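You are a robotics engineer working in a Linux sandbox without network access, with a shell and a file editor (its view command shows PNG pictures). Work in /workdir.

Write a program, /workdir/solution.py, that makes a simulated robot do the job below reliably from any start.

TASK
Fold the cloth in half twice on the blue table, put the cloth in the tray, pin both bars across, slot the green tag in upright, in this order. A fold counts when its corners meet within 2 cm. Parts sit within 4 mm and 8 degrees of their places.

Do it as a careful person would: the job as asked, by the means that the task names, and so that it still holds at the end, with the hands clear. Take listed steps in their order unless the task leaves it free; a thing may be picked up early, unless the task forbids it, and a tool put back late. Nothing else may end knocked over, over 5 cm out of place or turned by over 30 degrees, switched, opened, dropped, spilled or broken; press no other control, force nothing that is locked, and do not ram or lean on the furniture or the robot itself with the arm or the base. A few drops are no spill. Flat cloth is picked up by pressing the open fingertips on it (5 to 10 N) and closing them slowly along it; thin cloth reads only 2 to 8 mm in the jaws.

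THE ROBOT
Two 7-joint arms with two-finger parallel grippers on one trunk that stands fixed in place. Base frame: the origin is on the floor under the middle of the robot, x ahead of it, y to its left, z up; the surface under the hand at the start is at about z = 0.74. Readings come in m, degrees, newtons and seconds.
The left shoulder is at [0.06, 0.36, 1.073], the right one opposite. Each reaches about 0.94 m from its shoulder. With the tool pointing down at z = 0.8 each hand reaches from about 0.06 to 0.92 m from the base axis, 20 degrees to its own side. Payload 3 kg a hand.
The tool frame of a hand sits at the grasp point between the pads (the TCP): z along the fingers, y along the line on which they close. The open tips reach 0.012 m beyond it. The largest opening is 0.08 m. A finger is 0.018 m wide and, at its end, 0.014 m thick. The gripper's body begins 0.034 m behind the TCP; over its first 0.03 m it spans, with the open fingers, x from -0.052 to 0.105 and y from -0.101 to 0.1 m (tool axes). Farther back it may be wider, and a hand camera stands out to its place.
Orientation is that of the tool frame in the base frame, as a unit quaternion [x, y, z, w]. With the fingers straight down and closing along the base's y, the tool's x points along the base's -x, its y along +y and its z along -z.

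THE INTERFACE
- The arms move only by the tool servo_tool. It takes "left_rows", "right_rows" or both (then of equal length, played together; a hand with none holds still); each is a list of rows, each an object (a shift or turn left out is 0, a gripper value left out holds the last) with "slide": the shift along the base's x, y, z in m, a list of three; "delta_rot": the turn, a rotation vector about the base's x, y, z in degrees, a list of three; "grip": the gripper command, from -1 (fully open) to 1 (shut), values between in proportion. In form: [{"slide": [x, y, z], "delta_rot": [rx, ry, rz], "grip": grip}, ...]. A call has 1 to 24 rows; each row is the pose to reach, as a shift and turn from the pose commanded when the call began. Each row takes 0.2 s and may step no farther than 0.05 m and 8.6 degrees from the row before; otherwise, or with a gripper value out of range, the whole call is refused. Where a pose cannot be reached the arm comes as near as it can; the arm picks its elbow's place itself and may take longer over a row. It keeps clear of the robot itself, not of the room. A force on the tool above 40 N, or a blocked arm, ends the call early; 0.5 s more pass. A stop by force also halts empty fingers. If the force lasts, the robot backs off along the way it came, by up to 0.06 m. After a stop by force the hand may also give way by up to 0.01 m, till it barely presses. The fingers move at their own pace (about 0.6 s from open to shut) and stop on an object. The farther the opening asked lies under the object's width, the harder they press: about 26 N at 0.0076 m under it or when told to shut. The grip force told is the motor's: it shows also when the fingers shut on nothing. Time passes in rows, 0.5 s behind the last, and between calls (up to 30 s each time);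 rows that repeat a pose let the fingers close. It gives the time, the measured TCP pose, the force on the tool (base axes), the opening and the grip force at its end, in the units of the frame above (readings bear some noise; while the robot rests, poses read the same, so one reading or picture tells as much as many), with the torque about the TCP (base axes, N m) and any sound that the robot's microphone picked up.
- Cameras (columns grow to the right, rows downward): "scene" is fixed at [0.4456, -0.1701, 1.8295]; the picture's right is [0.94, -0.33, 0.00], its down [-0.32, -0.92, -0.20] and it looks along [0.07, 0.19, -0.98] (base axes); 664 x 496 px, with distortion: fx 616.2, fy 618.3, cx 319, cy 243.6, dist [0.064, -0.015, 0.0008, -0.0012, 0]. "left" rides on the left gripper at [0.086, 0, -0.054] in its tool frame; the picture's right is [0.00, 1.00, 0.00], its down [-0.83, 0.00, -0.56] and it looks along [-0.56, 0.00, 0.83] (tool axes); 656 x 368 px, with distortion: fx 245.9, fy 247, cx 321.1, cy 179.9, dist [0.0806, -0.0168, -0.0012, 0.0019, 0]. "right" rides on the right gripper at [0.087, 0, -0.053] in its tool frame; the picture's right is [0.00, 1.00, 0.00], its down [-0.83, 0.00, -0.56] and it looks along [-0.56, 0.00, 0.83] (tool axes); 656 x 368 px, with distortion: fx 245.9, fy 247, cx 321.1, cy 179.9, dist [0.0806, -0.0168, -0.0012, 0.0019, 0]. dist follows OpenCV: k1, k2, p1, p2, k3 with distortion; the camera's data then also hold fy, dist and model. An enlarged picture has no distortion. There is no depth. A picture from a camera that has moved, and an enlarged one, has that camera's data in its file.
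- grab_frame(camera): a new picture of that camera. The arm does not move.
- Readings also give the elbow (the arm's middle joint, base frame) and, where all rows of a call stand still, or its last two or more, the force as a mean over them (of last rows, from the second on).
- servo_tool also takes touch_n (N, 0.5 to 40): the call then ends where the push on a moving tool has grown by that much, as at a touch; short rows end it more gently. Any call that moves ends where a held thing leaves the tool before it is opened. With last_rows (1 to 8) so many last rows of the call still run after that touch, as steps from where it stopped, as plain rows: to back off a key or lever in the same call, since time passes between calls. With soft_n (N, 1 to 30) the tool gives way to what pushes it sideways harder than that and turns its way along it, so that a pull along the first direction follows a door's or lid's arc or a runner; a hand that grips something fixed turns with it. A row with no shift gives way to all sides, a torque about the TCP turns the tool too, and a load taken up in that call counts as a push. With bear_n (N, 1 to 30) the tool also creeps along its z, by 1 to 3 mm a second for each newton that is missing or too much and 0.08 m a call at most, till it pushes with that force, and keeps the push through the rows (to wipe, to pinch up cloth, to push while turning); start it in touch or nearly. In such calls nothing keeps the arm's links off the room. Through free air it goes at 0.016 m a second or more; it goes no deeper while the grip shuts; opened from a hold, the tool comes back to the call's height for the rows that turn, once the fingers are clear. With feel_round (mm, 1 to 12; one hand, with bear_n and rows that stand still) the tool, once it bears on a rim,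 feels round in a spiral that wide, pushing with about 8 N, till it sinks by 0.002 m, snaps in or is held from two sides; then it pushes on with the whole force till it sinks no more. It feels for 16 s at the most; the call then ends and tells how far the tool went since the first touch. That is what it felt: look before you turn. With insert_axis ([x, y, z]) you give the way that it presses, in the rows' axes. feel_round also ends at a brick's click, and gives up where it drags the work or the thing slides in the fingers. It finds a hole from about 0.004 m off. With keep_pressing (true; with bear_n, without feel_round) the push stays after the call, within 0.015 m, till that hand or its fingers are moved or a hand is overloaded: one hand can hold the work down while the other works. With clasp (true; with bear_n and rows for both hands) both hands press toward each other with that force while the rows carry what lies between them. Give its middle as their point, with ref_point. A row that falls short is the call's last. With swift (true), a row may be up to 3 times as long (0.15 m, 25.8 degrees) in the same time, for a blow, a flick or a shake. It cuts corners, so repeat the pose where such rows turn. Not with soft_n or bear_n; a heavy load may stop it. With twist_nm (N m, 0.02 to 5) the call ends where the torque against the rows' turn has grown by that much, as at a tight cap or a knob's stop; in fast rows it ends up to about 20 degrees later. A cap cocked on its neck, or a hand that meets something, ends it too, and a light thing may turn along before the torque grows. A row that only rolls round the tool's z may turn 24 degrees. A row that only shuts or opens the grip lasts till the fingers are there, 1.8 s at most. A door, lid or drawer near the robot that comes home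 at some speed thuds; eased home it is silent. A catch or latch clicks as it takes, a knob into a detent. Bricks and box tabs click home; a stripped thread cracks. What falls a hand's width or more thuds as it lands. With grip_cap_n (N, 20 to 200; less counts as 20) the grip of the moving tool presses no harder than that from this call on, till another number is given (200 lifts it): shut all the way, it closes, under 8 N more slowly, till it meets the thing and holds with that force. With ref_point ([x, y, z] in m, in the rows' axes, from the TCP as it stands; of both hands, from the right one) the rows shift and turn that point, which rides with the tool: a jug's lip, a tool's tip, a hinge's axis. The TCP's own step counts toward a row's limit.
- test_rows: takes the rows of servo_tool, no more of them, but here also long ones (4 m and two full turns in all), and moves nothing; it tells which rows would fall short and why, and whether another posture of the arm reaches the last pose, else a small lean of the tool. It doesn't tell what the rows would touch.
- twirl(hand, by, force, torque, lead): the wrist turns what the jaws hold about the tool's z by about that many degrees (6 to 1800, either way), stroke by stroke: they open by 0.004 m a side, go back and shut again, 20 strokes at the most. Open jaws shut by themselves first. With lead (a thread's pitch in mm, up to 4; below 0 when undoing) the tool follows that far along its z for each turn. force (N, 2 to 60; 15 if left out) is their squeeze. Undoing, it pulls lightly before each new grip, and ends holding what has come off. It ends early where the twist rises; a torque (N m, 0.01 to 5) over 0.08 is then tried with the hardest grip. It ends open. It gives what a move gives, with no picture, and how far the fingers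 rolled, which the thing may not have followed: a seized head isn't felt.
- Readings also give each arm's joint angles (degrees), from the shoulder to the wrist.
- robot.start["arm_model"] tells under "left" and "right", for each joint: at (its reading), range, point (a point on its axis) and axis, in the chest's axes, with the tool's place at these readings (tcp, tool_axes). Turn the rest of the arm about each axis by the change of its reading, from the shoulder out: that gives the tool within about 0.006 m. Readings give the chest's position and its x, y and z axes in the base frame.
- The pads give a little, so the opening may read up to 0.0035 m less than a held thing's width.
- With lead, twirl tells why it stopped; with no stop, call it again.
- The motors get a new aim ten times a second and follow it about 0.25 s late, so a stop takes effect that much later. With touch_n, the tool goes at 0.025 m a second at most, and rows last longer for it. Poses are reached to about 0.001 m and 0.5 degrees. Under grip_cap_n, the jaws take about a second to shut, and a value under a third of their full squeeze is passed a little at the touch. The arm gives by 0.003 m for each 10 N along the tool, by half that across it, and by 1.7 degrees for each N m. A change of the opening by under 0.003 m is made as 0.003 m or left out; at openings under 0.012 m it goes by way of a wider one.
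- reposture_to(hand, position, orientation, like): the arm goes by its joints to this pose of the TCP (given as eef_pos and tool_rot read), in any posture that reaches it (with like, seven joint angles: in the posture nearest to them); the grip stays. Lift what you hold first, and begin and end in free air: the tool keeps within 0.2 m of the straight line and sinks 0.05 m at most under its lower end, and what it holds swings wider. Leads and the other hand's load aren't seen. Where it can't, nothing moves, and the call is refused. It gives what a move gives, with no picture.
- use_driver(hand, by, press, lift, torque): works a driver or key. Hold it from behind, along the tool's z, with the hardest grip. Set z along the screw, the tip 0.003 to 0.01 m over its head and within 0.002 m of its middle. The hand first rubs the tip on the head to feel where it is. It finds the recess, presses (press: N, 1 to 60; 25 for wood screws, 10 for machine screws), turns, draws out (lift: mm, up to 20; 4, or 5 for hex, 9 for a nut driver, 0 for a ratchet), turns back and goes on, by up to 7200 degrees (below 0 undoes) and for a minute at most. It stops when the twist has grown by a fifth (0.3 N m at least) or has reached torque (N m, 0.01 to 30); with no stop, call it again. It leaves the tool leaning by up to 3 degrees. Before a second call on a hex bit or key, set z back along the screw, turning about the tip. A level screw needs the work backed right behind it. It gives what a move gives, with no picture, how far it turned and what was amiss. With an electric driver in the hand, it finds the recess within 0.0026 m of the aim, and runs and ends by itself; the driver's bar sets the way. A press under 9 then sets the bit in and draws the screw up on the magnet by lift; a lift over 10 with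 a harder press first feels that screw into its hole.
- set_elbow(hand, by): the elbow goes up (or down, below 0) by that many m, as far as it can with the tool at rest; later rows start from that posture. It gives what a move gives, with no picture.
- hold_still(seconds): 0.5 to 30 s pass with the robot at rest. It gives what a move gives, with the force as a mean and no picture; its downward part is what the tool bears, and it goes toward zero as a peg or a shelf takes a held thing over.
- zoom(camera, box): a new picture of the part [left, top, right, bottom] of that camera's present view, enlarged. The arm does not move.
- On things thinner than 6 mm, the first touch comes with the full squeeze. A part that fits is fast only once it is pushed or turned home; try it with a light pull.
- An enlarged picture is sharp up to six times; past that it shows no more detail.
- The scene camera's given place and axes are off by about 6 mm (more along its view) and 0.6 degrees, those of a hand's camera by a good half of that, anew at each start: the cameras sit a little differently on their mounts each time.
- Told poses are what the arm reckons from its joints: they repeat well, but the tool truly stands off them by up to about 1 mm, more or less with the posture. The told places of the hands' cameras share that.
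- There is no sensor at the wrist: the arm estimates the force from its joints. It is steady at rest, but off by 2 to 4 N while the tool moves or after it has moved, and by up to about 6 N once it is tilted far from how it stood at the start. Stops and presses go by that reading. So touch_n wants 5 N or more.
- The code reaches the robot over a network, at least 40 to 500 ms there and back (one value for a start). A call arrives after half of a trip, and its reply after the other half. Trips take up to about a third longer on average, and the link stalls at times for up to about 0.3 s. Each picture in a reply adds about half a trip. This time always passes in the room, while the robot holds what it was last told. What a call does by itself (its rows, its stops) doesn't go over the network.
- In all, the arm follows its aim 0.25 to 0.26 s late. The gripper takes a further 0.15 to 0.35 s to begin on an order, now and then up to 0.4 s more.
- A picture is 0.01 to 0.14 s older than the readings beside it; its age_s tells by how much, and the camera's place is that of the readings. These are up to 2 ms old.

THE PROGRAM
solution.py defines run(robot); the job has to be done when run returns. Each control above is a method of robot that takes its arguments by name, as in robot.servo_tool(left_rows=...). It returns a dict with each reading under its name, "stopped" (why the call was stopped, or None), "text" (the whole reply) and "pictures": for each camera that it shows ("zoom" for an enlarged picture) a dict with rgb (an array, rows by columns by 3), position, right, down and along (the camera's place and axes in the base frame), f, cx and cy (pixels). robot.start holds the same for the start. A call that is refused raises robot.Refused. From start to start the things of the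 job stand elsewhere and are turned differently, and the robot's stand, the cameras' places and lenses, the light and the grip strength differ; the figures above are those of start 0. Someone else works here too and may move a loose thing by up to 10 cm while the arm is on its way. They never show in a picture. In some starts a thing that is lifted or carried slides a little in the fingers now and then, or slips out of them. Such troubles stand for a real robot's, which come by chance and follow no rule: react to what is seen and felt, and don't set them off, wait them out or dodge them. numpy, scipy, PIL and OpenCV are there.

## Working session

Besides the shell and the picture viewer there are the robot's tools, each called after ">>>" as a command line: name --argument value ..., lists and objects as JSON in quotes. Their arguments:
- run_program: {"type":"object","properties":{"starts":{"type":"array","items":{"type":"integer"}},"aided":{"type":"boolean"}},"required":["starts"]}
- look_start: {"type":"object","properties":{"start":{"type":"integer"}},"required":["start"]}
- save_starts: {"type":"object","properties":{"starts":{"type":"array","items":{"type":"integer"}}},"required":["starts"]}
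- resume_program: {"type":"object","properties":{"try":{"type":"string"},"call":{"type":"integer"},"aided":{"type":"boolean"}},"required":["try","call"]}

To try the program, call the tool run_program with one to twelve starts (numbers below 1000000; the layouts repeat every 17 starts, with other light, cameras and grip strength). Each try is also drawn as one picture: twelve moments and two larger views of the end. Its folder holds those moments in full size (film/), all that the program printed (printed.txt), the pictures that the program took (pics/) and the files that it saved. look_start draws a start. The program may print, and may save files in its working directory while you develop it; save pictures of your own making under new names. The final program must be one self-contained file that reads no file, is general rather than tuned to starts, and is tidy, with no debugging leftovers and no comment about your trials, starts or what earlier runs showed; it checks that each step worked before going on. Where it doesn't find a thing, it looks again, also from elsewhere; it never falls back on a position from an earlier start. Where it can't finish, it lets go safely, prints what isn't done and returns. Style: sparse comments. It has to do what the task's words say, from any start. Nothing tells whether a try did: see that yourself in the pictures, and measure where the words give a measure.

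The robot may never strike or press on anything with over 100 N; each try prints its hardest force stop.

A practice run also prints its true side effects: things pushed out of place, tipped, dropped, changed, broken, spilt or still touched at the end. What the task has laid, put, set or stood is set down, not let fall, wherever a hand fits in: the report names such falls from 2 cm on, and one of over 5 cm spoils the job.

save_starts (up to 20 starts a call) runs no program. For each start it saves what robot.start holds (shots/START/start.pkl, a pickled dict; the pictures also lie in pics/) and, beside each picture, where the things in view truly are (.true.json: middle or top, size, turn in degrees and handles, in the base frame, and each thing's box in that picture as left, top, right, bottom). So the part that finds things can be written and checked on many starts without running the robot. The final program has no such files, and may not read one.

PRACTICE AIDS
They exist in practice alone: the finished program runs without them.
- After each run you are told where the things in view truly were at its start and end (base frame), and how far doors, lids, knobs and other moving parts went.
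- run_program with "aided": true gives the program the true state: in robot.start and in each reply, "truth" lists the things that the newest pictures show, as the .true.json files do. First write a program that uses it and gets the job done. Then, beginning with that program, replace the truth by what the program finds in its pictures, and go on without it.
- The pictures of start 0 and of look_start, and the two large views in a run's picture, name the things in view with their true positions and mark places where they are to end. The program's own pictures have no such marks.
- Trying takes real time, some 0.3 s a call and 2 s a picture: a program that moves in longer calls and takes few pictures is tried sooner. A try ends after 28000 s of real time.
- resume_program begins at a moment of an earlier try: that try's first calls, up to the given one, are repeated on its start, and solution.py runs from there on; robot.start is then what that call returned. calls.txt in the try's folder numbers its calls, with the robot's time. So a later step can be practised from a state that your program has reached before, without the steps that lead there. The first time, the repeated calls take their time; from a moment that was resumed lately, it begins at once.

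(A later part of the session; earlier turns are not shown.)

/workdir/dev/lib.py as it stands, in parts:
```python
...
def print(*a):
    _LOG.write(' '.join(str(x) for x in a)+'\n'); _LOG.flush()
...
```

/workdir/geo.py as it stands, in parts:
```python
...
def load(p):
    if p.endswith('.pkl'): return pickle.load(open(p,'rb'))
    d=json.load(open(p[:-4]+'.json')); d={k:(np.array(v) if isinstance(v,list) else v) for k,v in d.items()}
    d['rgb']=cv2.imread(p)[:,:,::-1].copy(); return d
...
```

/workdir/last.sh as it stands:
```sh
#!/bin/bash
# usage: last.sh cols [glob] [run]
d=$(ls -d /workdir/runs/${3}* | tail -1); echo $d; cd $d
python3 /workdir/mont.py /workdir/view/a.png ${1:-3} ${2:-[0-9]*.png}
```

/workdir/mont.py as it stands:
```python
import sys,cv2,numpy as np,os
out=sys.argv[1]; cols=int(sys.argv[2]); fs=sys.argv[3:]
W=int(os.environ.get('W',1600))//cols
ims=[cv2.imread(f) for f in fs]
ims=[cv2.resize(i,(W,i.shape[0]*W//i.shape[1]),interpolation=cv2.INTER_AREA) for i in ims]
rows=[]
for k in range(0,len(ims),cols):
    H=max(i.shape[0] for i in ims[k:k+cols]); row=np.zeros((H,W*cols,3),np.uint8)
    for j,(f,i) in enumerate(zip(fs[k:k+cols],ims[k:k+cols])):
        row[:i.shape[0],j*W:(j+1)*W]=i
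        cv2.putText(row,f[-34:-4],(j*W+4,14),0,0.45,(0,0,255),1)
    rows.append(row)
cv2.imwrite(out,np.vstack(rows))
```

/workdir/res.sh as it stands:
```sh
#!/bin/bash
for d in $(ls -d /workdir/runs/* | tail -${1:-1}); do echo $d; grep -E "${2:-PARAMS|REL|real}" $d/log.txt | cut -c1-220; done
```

```bash
cd /workdir; ./res.sh 2 'PARAMS|REL|>>'; python3 mont.py view/a.png 4 $(for d in $(ls -d runs/* | tail -2); do ls $d/[0-9]*.png; done)
```

```text
/workdir/runs/040_start0
PARAMS {'full': 1, 'r': -0.009}
REL hang1 L [-2. 12.] R [-1.  9.] top 0.882 w 0.0025 0.0023
REL fold1 L [-10.   9.] R [-4.  8.] top 0.755 w 0.0405 0.0403
REL hang splay -11 a -13 t 3 | delta 5 e 13 s 10 ctr [ 470. -153.  759.] top 0.94 w 0.0021 0.0021 GAP 38
REL end splay -11 a -21 t -3 | delta -13 e 16 s -2 ctr [ 588. -160.  742.] top 0.767 w 0.0021 0.0019 GAP 43
REL free splay -7 a -19 t -3 | delta -15 e 18 s -2 ctr [ 589. -171.  741.] top 0.768 w 0.0352 0.035 GAP 41
/workdir/runs/040_start17
PARAMS {'full': 1, 'comb': 1, 'r': -0.005, 'l': 0.112}
REL hang1 L [-2. 14.] R [-1. 11.] top 0.881 w 0.0023 0.0023
REL fold1 L [-10.   8.] R [-1.  8.] top 0.755 w 0.0403 0.0403
REL combed L [-10.   9.] R [-3.  7.] top 0.755 w 0.0203 0.0203
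REL comb L [-10.   8.] R [-2.  8.] top 0.755 w 0.0203 0.0203
REL hang splay -12 a -9 t -6 | delta 1 e 7 s 6 ctr [ 467. -148.  756.] top 0.933 w 0.0026 0.0032 GAP 27
REL end splay -13 a -11 t -7 | delta -15 e 2 s -1 ctr [ 583. -178.  743.] top 0.768 w 0.0026 0.0026 GAP 29
REL free splay -15 a -10 t -8 | delta -18 e 0 s -2 ctr [ 592. -174.  742.] top 0.771 w 0.0348 0.0348 GAP 31
```

View /workdir/view/a.png

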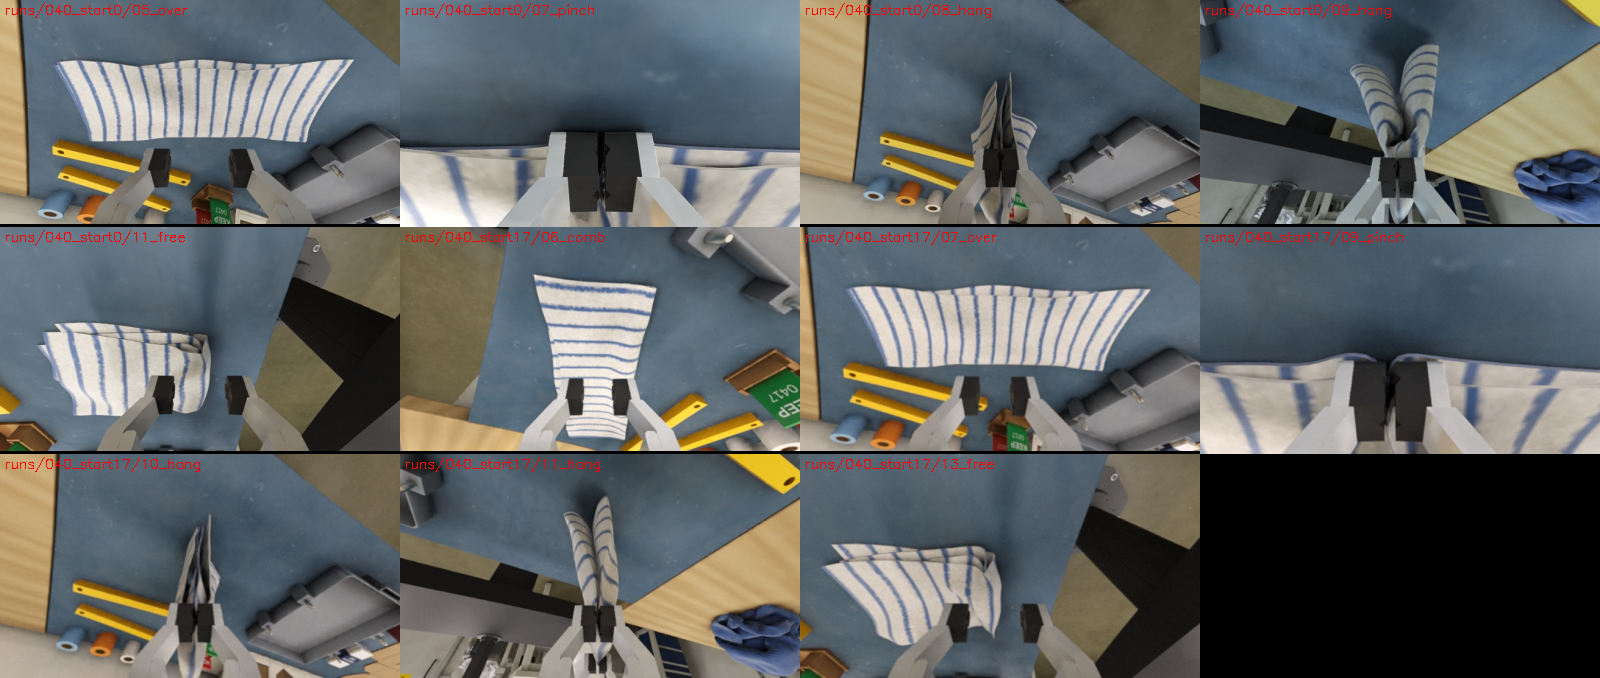

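```bash
cd /workdir; python3 - <<'EOF'
import pickle,glob,numpy as np
for d in ('runs/040_start0','runs/040_start17'):
  for f in sorted(glob.glob(d+'/*.pkl'))[:3]:
    t=[t for t in pickle.load(open(f,'rb'))['truth'] if t['name']=='cloth']
    print(f,t and t[0]['own_corners'])
EOF
sed -n 12,24p runs/040_start17/log.txt | cut -c1-260; ls runs/040_start17/pics | head -30
```

```text
runs/040_start0/05_over.pkl [[0.372, -0.004, 0.742], [0.552, -0.314, 0.743], [0.56, -0.319, 0.741], [0.385, -0.007, 0.741]]
runs/040_start0/07_pinch.pkl [[0.385, -0.017, 0.742], [0.538, -0.296, 0.743], [0.544, -0.299, 0.741], [0.398, -0.019, 0.741]]
runs/040_start0/08_hang.pkl [[0.454, -0.147, 0.758], [0.472, -0.163, 0.772], [0.489, -0.159, 0.75], [0.464, -0.144, 0.755]]
runs/040_start17/06_comb.pkl [[0.381, 0.002, 0.742], [0.561, -0.31, 0.743], [0.567, -0.316, 0.741], [0.394, 0.0, 0.741]]
runs/040_start17/07_over.pkl [[0.381, 0.002, 0.742], [0.561, -0.31, 0.743], [0.567, -0.316, 0.741], [0.394, 0.0, 0.741]]
runs/040_start17/09_pinch.pkl [[0.395, -0.014, 0.742], [0.547, -0.293, 0.743], [0.553, -0.299, 0.741], [0.408, -0.013, 0.741]]
t=34.9 l p=[0.4875 0.0222 0.7589] c=[0.4881 0.0221 0.76  ] F=[ 1.7 -0.5 -0.1] w=0.0403 gf=0.1 | r p=[ 0.6369 -0.237   0.7576] c=[ 0.6372 -0.2371  0.76  ] F=[ 0.3 -0.2  0.3] w=0.0403 gf=0.1 
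t=36.2 l p=[0.4877 0.0227 0.8592] c=[0.4881 0.0221 0.86  ] F=[ 1.6 -0.1  1.1] w=0.0403 gf=0.1 | r p=[ 0.6365 -0.2377  0.8575] c=[ 0.6372 -0.2371  0.86  ] F=[ 0.7 -1.1  0. ] w=0.0403 gf=0.1 
REL fold1 L [-10.   8.] R [-1.  8.] top 0.755 w 0.0403 0.0403
t=37.8 l p=[ 0.4558 -0.0177  0.7641] c=[ 0.4559 -0.0178  0.765 ] F=[-0.1 -0.5  1.2] w=0.0203 gf=0.1 | r p=[ 0.5833 -0.2451  0.763 ] c=[ 0.5828 -0.2447  0.765 ] F=[ 0.9 -0.1 -0.6] w=0.0203 gf=0.0 
t=39.9 l p=[ 0.4561 -0.0181  0.7546] c=[ 0.4561 -0.0181  0.7546] F=[0.1 0.6 2.1] w=0.0203 gf=0.1 stopped in row 8 (left hand): the force on the tool changed by as much as was asked; the c
t=41.8 r p=[ 0.5821 -0.2454  0.7547] c=[ 0.5821 -0.2454  0.7547] F=[-0.4 -0.5 -0.4] w=0.0203 gf=0.2 stopped in row 7 (right hand): the force on the tool changed by as much as was asked; the 
t=44.2 l p=[ 0.4638 -0.013   0.7545] c=[ 0.4638 -0.013   0.7545] F=[ 0.3 -0.6  5.4] w=0.0203 gf=0.1 | r p=[ 0.5914 -0.2404  0.7543] c=[ 0.5914 -0.2404  0.7543] F=[-0.1  0.5  3.3] w=0.0203 gf=0.1 
REL combed L [-10.   9.] R [-3.  7.] top 0.755 w 0.0203 0.0203
t=45.9 l p=[ 0.4649 -0.0117  0.8531] c=[ 0.4638 -0.013   0.8545] F=[0.5 0.7 0.1] w=0.0203 gf=0.1 | r p=[ 0.5907 -0.2402  0.8513] c=[ 0.5914 -0.2404  0.8543] F=[0.  1.2 1.2] w=0.0203 gf=0.0 
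REL comb L [-10.   8.] R [-2.  8.] top 0.755 w 0.0203 0.0203
t=49.0 l p=[ 0.6493 -0.0056  0.8786] c=[ 0.649 -0.006  0.88 ] F=[1.7 0.4 0.6] w=0.0203 gf=0.0 | r p=[ 0.4919 -0.1459  0.8779] c=[ 0.4931 -0.146   0.88  ] F=[-0.1 -0.1  0. ] w=0.0203 gf=0.0 
t=51.0 l p=[ 0.5764 -0.0992  0.8083] c=[ 0.5761 -0.0996  0.81  ] F=[0.8 0.  1.2] w=0.0502 gf=0.1 | r p=[ 0.4737 -0.1566  0.8083] c=[ 0.4741 -0.1569  0.81  ] F=[-0.5  0.2  0.2] w=0.0505 gf=0.0 
t=52.3 l p=[ 0.5773 -0.0991  0.7646] c=[ 0.5761 -0.0996  0.766 ] F=[ 0.9 -1.   0.4] w=0.0502 gf=0.0 | r p=[ 0.4737 -0.157   0.762 ] c=[ 0.4741 -0.1569  0.764 ] F=[-0.9 -0.4 -1.5] w=0.0505 gf=0.1 
000_left.json
000_left.png
000_right.json
000_right.png
000_scene.json
000_scene.png
002_scene.json
002_scene.png
003_scene.json
003_scene.png
014_scene.json
014_scene.png
019_scene.json
019_scene.png
025_scene.json
025_scene.png
027_left.json
027_left.png
029_right.json
029_right.png
030_right.json
030_right.png
039_zoom.json
039_zoom.png
041_right.json
041_right.png
042_left.json
042_left.png
048_scene.json
048_scene.png
```

```bash
cd /workdir; grep -E "REL|PARAMS" runs/015_start0/log.txt | cut -c1-200;  grep -oE "w=[0-9.]+" runs/015_start0/log.txt | tr '\n' ' '; ./last.sh 4 '[0-9]*.png' 015
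```

```text
PARAMS {'across': 0}
REL pinch [[59, 296, 1], [55, -28, 1], [61, -35, 3], [59, 287, 3]] top 0.767 maxgap 331
REL hang [[32, 22, 1], [-46, -88, 142], [57, -23, 257], [46, -30, 3]] top 1.046 maxgap 261
REL hang [[32, 22, 1], [-40, -87, 141], [57, -23, 257], [46, -28, 3]] top 1.046 maxgap 261
REL half [[32, 21, 1], [-127, 117, 3], [51, 193, 53], [39, -36, 2]] top 0.847 maxgap 235
REL end [[22, 23, 1], [-137, 79, -8], [35, 68, 17], [43, -43, 1]] top 0.787 maxgap 218
REL open [[20, 10, 1], [-138, 76, -8], [38, 61, 12], [40, -56, 2]] top 0.775 maxgap 222
REL free [[19, 10, 1], [-138, 75, -8], [38, 61, 12], [40, -56, 2]] top 0.775 maxgap 221
w=0.0602 w=0.0602 w=0.0602 w=0.0602 w=0.0108 w=0.0106 w=0.0106 w=0.0106 w=0.0106 w=0.0599 w=0.0599 w=0.0599 /workdir/runs/015_start0
```

View /workdir/view/a.png

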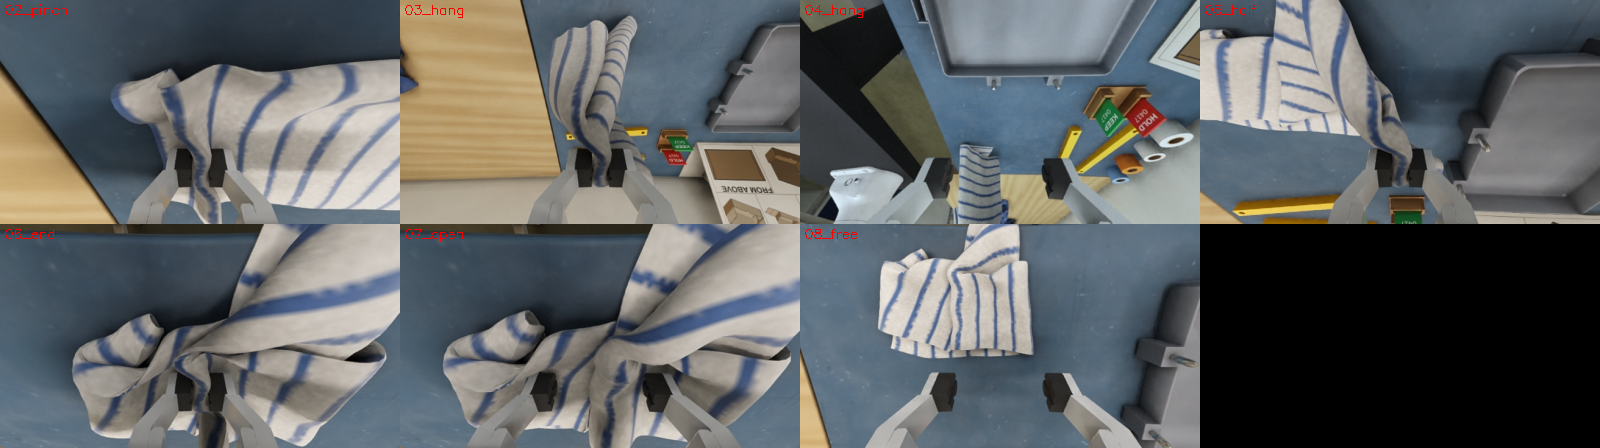

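```bash
cd /workdir; for d in runs/02[1345]*; do echo $d; grep -E "REL" $d/log.txt | cut -c1-190 | sed 's/from tcp.*top/top/'; done
```

```text
runs/021_start0
REL pinch2 [[-109, -1, 3], [-102, -12, 1], [110, 5, 1], [89, 12, 1]] top 0.766 maxgap 219
REL pinch2 [[-109, -1, 3], [-102, -12, 1], [110, 5, 1], [89, 12, 1]] top 0.766 maxgap 219
REL hang2 [[21, 16, 38], [31, -16, 18], [54, 2, 20], [56, 7, 43]] top 0.894 maxgap 42
REL hang2 [[26, 16, 37], [37, -15, 17], [62, 2, 21], [60, 8, 44]] top 0.894 maxgap 42
REL end2 [[-57, 14, 1], [-31, -26, 1], [2, -2, 1], [-20, 4, 5]] top 0.773 maxgap 61
REL free2 [[-51, 11, 1], [-25, -29, 1], [11, -9, 1], [-3, -4, 1]] top 0.771 maxgap 65
runs/023_start0
REL tube [[3, 181, 1], [3, -172, 1], [9, -181, 2], [3, 171, 2]] top 0.757 maxgap 362
REL hang1 [[176, 186, 48], [184, -172, 47], [190, -184, 50], [184, 174, 53]] top 0.916 maxgap 370
REL end1 [[144, 182, 1], [145, -171, 1], [149, -182, 2], [144, 171, 3]] top 0.769 maxgap 364
REL over [[144, 182, 1], [145, -171, 1], [149, -181, 2], [145, 170, 3]] top 0.769 maxgap 363
REL hang2 [[31, 20, 37], [21, -16, 44], [31, -16, 39], [36, 27, 53]] top 0.954 maxgap 46
REL hang2 [[32, 24, 37], [22, -11, 44], [31, -11, 39], [36, 28, 53]] top 0.954 maxgap 43
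REL end2 [[33, -24, 1], [12, -58, 2], [25, -61, 1], [36, -36, 2]] top 0.773 maxgap 40
REL out [[33, -24, 1], [12, -58, 2], [25, -61, 1], [36, -34, 2]] top 0.769 maxgap 40
runs/024_start0
REL over [[3, 158, 1], [-26, -193, 1], [-20, -205, 2], [2, 146, 3]] top 0.77 maxgap 364
REL hang [[1, 16, 12], [-11, -16, -16], [2, -22, -23], [8, 23, 29]] splay 9.0 delta 40.0 top 0.954 ctr [0.582, -0.128, 0.868] maxgap 69
REL table [[7, 6, -1], [-14, -2, 1], [1, -4, -1], [7, 0, 1]] splay 13.0 delta 6.0 top 0.781 ctr [0.513, -0.093, 0.75] maxgap 22
REL hang [[-2, 15, 12], [-6, -19, -15], [0, -21, -25], [8, 24, 29]] splay 6.0 delta 41.0 top 0.958 ctr [0.595, -0.086, 0.872] maxgap 72
REL tray [[5, -3, -1], [-9, 6, 1], [-1, 16, -1], [4, -18, 2]] splay 9.5 delta -21.5 top 0.801 ctr [0.527, 0.261, 0.758] maxgap 34
REL out [[5, -4, -1], [-9, 6, 1], [-1, 15, -1], [4, -18, 1]] splay 9.5 delta -21.5 top 0.798 ctr [0.527, 0.26, 0.755] maxgap 33
runs/025_start0
REL fold1 [[474, 51, 1], [475, -308, 1], [478, -317, 2], [474, 42, 3]] L [ 0.  9. -2.] R [-3.  9. -1.]
REL across [[138, 144, 1], [33, -182, 1], [98, -197, 1], [112, 126, 3]] L [26. 18. -2.] R [-65.  15.   0.]
REL bar [0.616, -0.134, 0.748] 0.0 [ 0.49   -0.133   0.7545]
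REL strip off -27.2 yaw -10.39 len 329.9
REL hang [[0, -9, 12], [25, 6, -17], [-25, -14, -21], [-1, 18, 27]] splay -0.5 delta 38.5 top 0.964 ctr [0.541, -0.134, 0.881] GAP 62
REL hang [[3, -8, 12], [24, 6, -17], [-28, -19, -21], [2, 20, 27]] splay 4.0 delta 38.5 top 0.964 ctr [0.639, -0.109, 0.881] GAP 69
REL table0 [[2, -8, 12], [24, 6, -17], [-28, -19, -21], [1, 20, 26]] splay 3.5 delta 12.5 top 0.798 ctr [0.475, -0.108, 0.714] GAP 68
REL table1 [[5, -17, 10], [30, 12, -18], [-30, -18, -18], [-4, 23, 26]] splay 1.0 delta 6.0 top 0.793 ctr [0.474, -0.108, 0.713] GAP 67
REL down [[5, -17, 10], [30, 11, -18], [-30, -18, -18], [-4, 23, 26]] splay 1.0 delta 6.5 top 0.791 ctr [0.476, -0.108, 0.711] GAP 67
REL hang [[5, -17, 10], [30, 11, -18], [-30, -18, -18], [-4, 23, 26]] splay 1.0 delta 36.0 top 0.781 ctr [0.482, -0.11, 0.709] GAP 67
REL tray0 [[5, -17, 10], [30, 11, -18], [-30, -18, -18], [-4, 23, 26]] splay 1.0 delta 6.5 top 0.781 ctr [0.482, -0.11, 0.709] GAP 67
REL tray1 [[5, -17, 10], [30, 11, -18], [-30, -18, -18], [-4, 23, 26]] splay 1.0 delta 6.5 top 0.781 ctr [0.482, -0.11, 0.709] GAP 67
REL out [[5, -17, 10], [30, 11, -18], [-30, -18, -18], [-4, 23, 26]] splay 1.0 delta 6.5 top 0.781 ctr [0.482, -0.11, 0.709] GAP 67
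runs/025_start1
REL fold1 [[486, 46, 1], [472, -308, 1], [476, -318, 2], [486, 37, 3]] L [ 0.  9. -2.] R [-4. 10. -1.]
REL across [[131, 164, 1], [117, -185, 1], [93, -201, 1], [114, 119, 4]] L [17. 45. -3.] R [24. 16.  0.]
REL bar [0.622, -0.135, 0.748] 0.0 [ 0.498  -0.1358  0.7545]
REL strip off -26.0 yaw -2.99 len 335.0
REL hang [[-10, 14, 9], [-1, -14, -15], [16, -26, -27], [-5, 27, 32]] splay -15.0 delta 41.5 top 0.964 ctr [0.555, -0.137, 0.879] GAP 82
REL hang [[-10, 14, 9], [-2, -14, -15], [15, -26, -26], [-5, 26, 32]] splay -14.0 delta 41.0 top 0.963 ctr [0.637, -0.116, 0.878] GAP 80
REL table0 [[-10, 14, 9], [-1, -14, -15], [15, -26, -27], [-4, 27, 32]] splay -14.0 delta 40.5 top 0.796 ctr [0.471, -0.116, 0.711] GAP 82
REL table1 [[-12, 15, 14], [2, -12, -14], [15, -27, -31], [-4, 23, 31]] splay -16.5 delta 38.5 top 0.793 ctr [0.468, -0.116, 0.711] GAP 82
REL down [[-12, 13, 14], [2, -11, -14], [15, -24, -31], [-4, 21, 31]] splay -16.5 delta 34.5 top 0.771 ctr [0.468, -0.116, 0.707] GAP 79
REL hang [[-12, 13, 14], [2, -11, -14], [15, -24, -31], [-4, 21, 31]] splay -16.5 delta 45.0 top 0.78 ctr [0.477, -0.116, 0.707] GAP 79
REL tray0 [[-12, 13, 14], [2, -11, -14], [15, -24, -31], [-4, 21, 31]] splay -16.5 delta 34.5 top 0.78 ctr [0.477, -0.116, 0.707] GAP 79
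REL tray1 [[-12, 13, 14], [2, -11, -14], [15, -24, -31], [-4, 21, 31]] splay -16.5 delta 34.5 top 0.78 ctr [0.477, -0.116, 0.707] GAP 79
REL out [[-12, 13, 14], [2, -11, -14], [15, -24, -31], [-4, 21, 31]] splay -16.5 delta 34.5 top 0.78 ctr [0.477, -0.116, 0.707] GAP 79
runs/025_start2
REL fold1 [[473, 51, 1], [474, -308, 1], [478, -318, 2], [474, 42, 3]] L [-1.  9. -2.] R [-4. 10. -1.]
REL across [[49, 169, 1], [124, -177, 1], [125, -188, 2], [110, 161, 1]] L [-61.   8.   0.] R [-1. 11. -1.]
REL bar [0.728, -0.232, 0.748] -77.0 [ 0.54   -0.2333  0.7545]
REL strip off -8.5 yaw 7.38 len 350.4
REL hang [[53, 178, 0], [-22, -168, 0], [-23, -179, 1], [-8, 170, 0]] splay 45.0 delta -0.5 top 0.761 ctr [0.595, -0.247, 0.745] GAP 365
REL hang [[178, -53, 0], [-168, 22, 0], [-179, 23, 1], [170, 8, 0]] splay 347.5 delta -0.5 top 0.761 ctr [0.595, -0.247, 0.745] GAP 365
REL table0 [[178, -53, 0], [-168, 22, 0], [-179, 23, 1], [170, 8, 0]] splay 347.5 delta -45.0 top 0.761 ctr [0.595, -0.247, 0.745] GAP 365
REL table1 [[178, -53, 0], [-168, 22, 0], [-179, 23, 1], [170, 8, 0]] splay 347.5 delta -45.0 top 0.761 ctr [0.595, -0.247, 0.745] GAP 365
REL down [[178, -53, 0], [-168, 22, 0], [-179, 23, 1], [170, 8, 0]] splay 347.5 delta -45.0 top 0.761 ctr [0.595, -0.247, 0.745] GAP 365
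REL hang [[178, -53, 0], [-168, 22, 0], [-179, 23, 1], [170, 8, 0]] splay 347.5 delta -0.5 top 0.761 ctr [0.595, -0.247, 0.745] GAP 365
REL tray0 [[178, -53, 0], [-168, 22, 0], [-179, 23, 1], [170, 8, 0]] splay 347.5 delta -45.0 top 0.761 ctr [0.595, -0.247, 0.745] GAP 365
REL tray1 [[178, -53, 0], [-168, 22, 0], [-179, 23, 1], [170, 8, 0]] splay 347.5 delta -45.0 top 0.761 ctr [0.595, -0.247, 0.745] GAP 365
REL out [[178, -53, 0], [-168, 22, 0], [-179, 23, 1], [170, 8, 0]] splay 347.5 delta -45.0 top 0.761 ctr [0.595, -0.247, 0.745] GAP 365
```

```bash
cd /workdir; python3 - <<'EOF'
import cv2,numpy as np,glob
rows=[[],[]]
for d in ('033_start0','036_start17','037_start17','040_start0','040_start17'):
    fs=sorted(glob.glob(f'runs/{d}/*_hang.png'))[:2]
    for i,f in enumerate(fs):
        im=cv2.imread(f)[30:368,240:410]; im=cv2.resize(im,None,fx=1.85,fy=1.5,interpolation=cv2.INTER_CUBIC); cv2.putText(im,d,(2,14),0,0.5,(0,0,255)); rows[i].append(im)
cv2.imwrite('view/a.png',np.vstack([np.hstack(r) for r in rows]))
EOF
```

```text
(no output)
```

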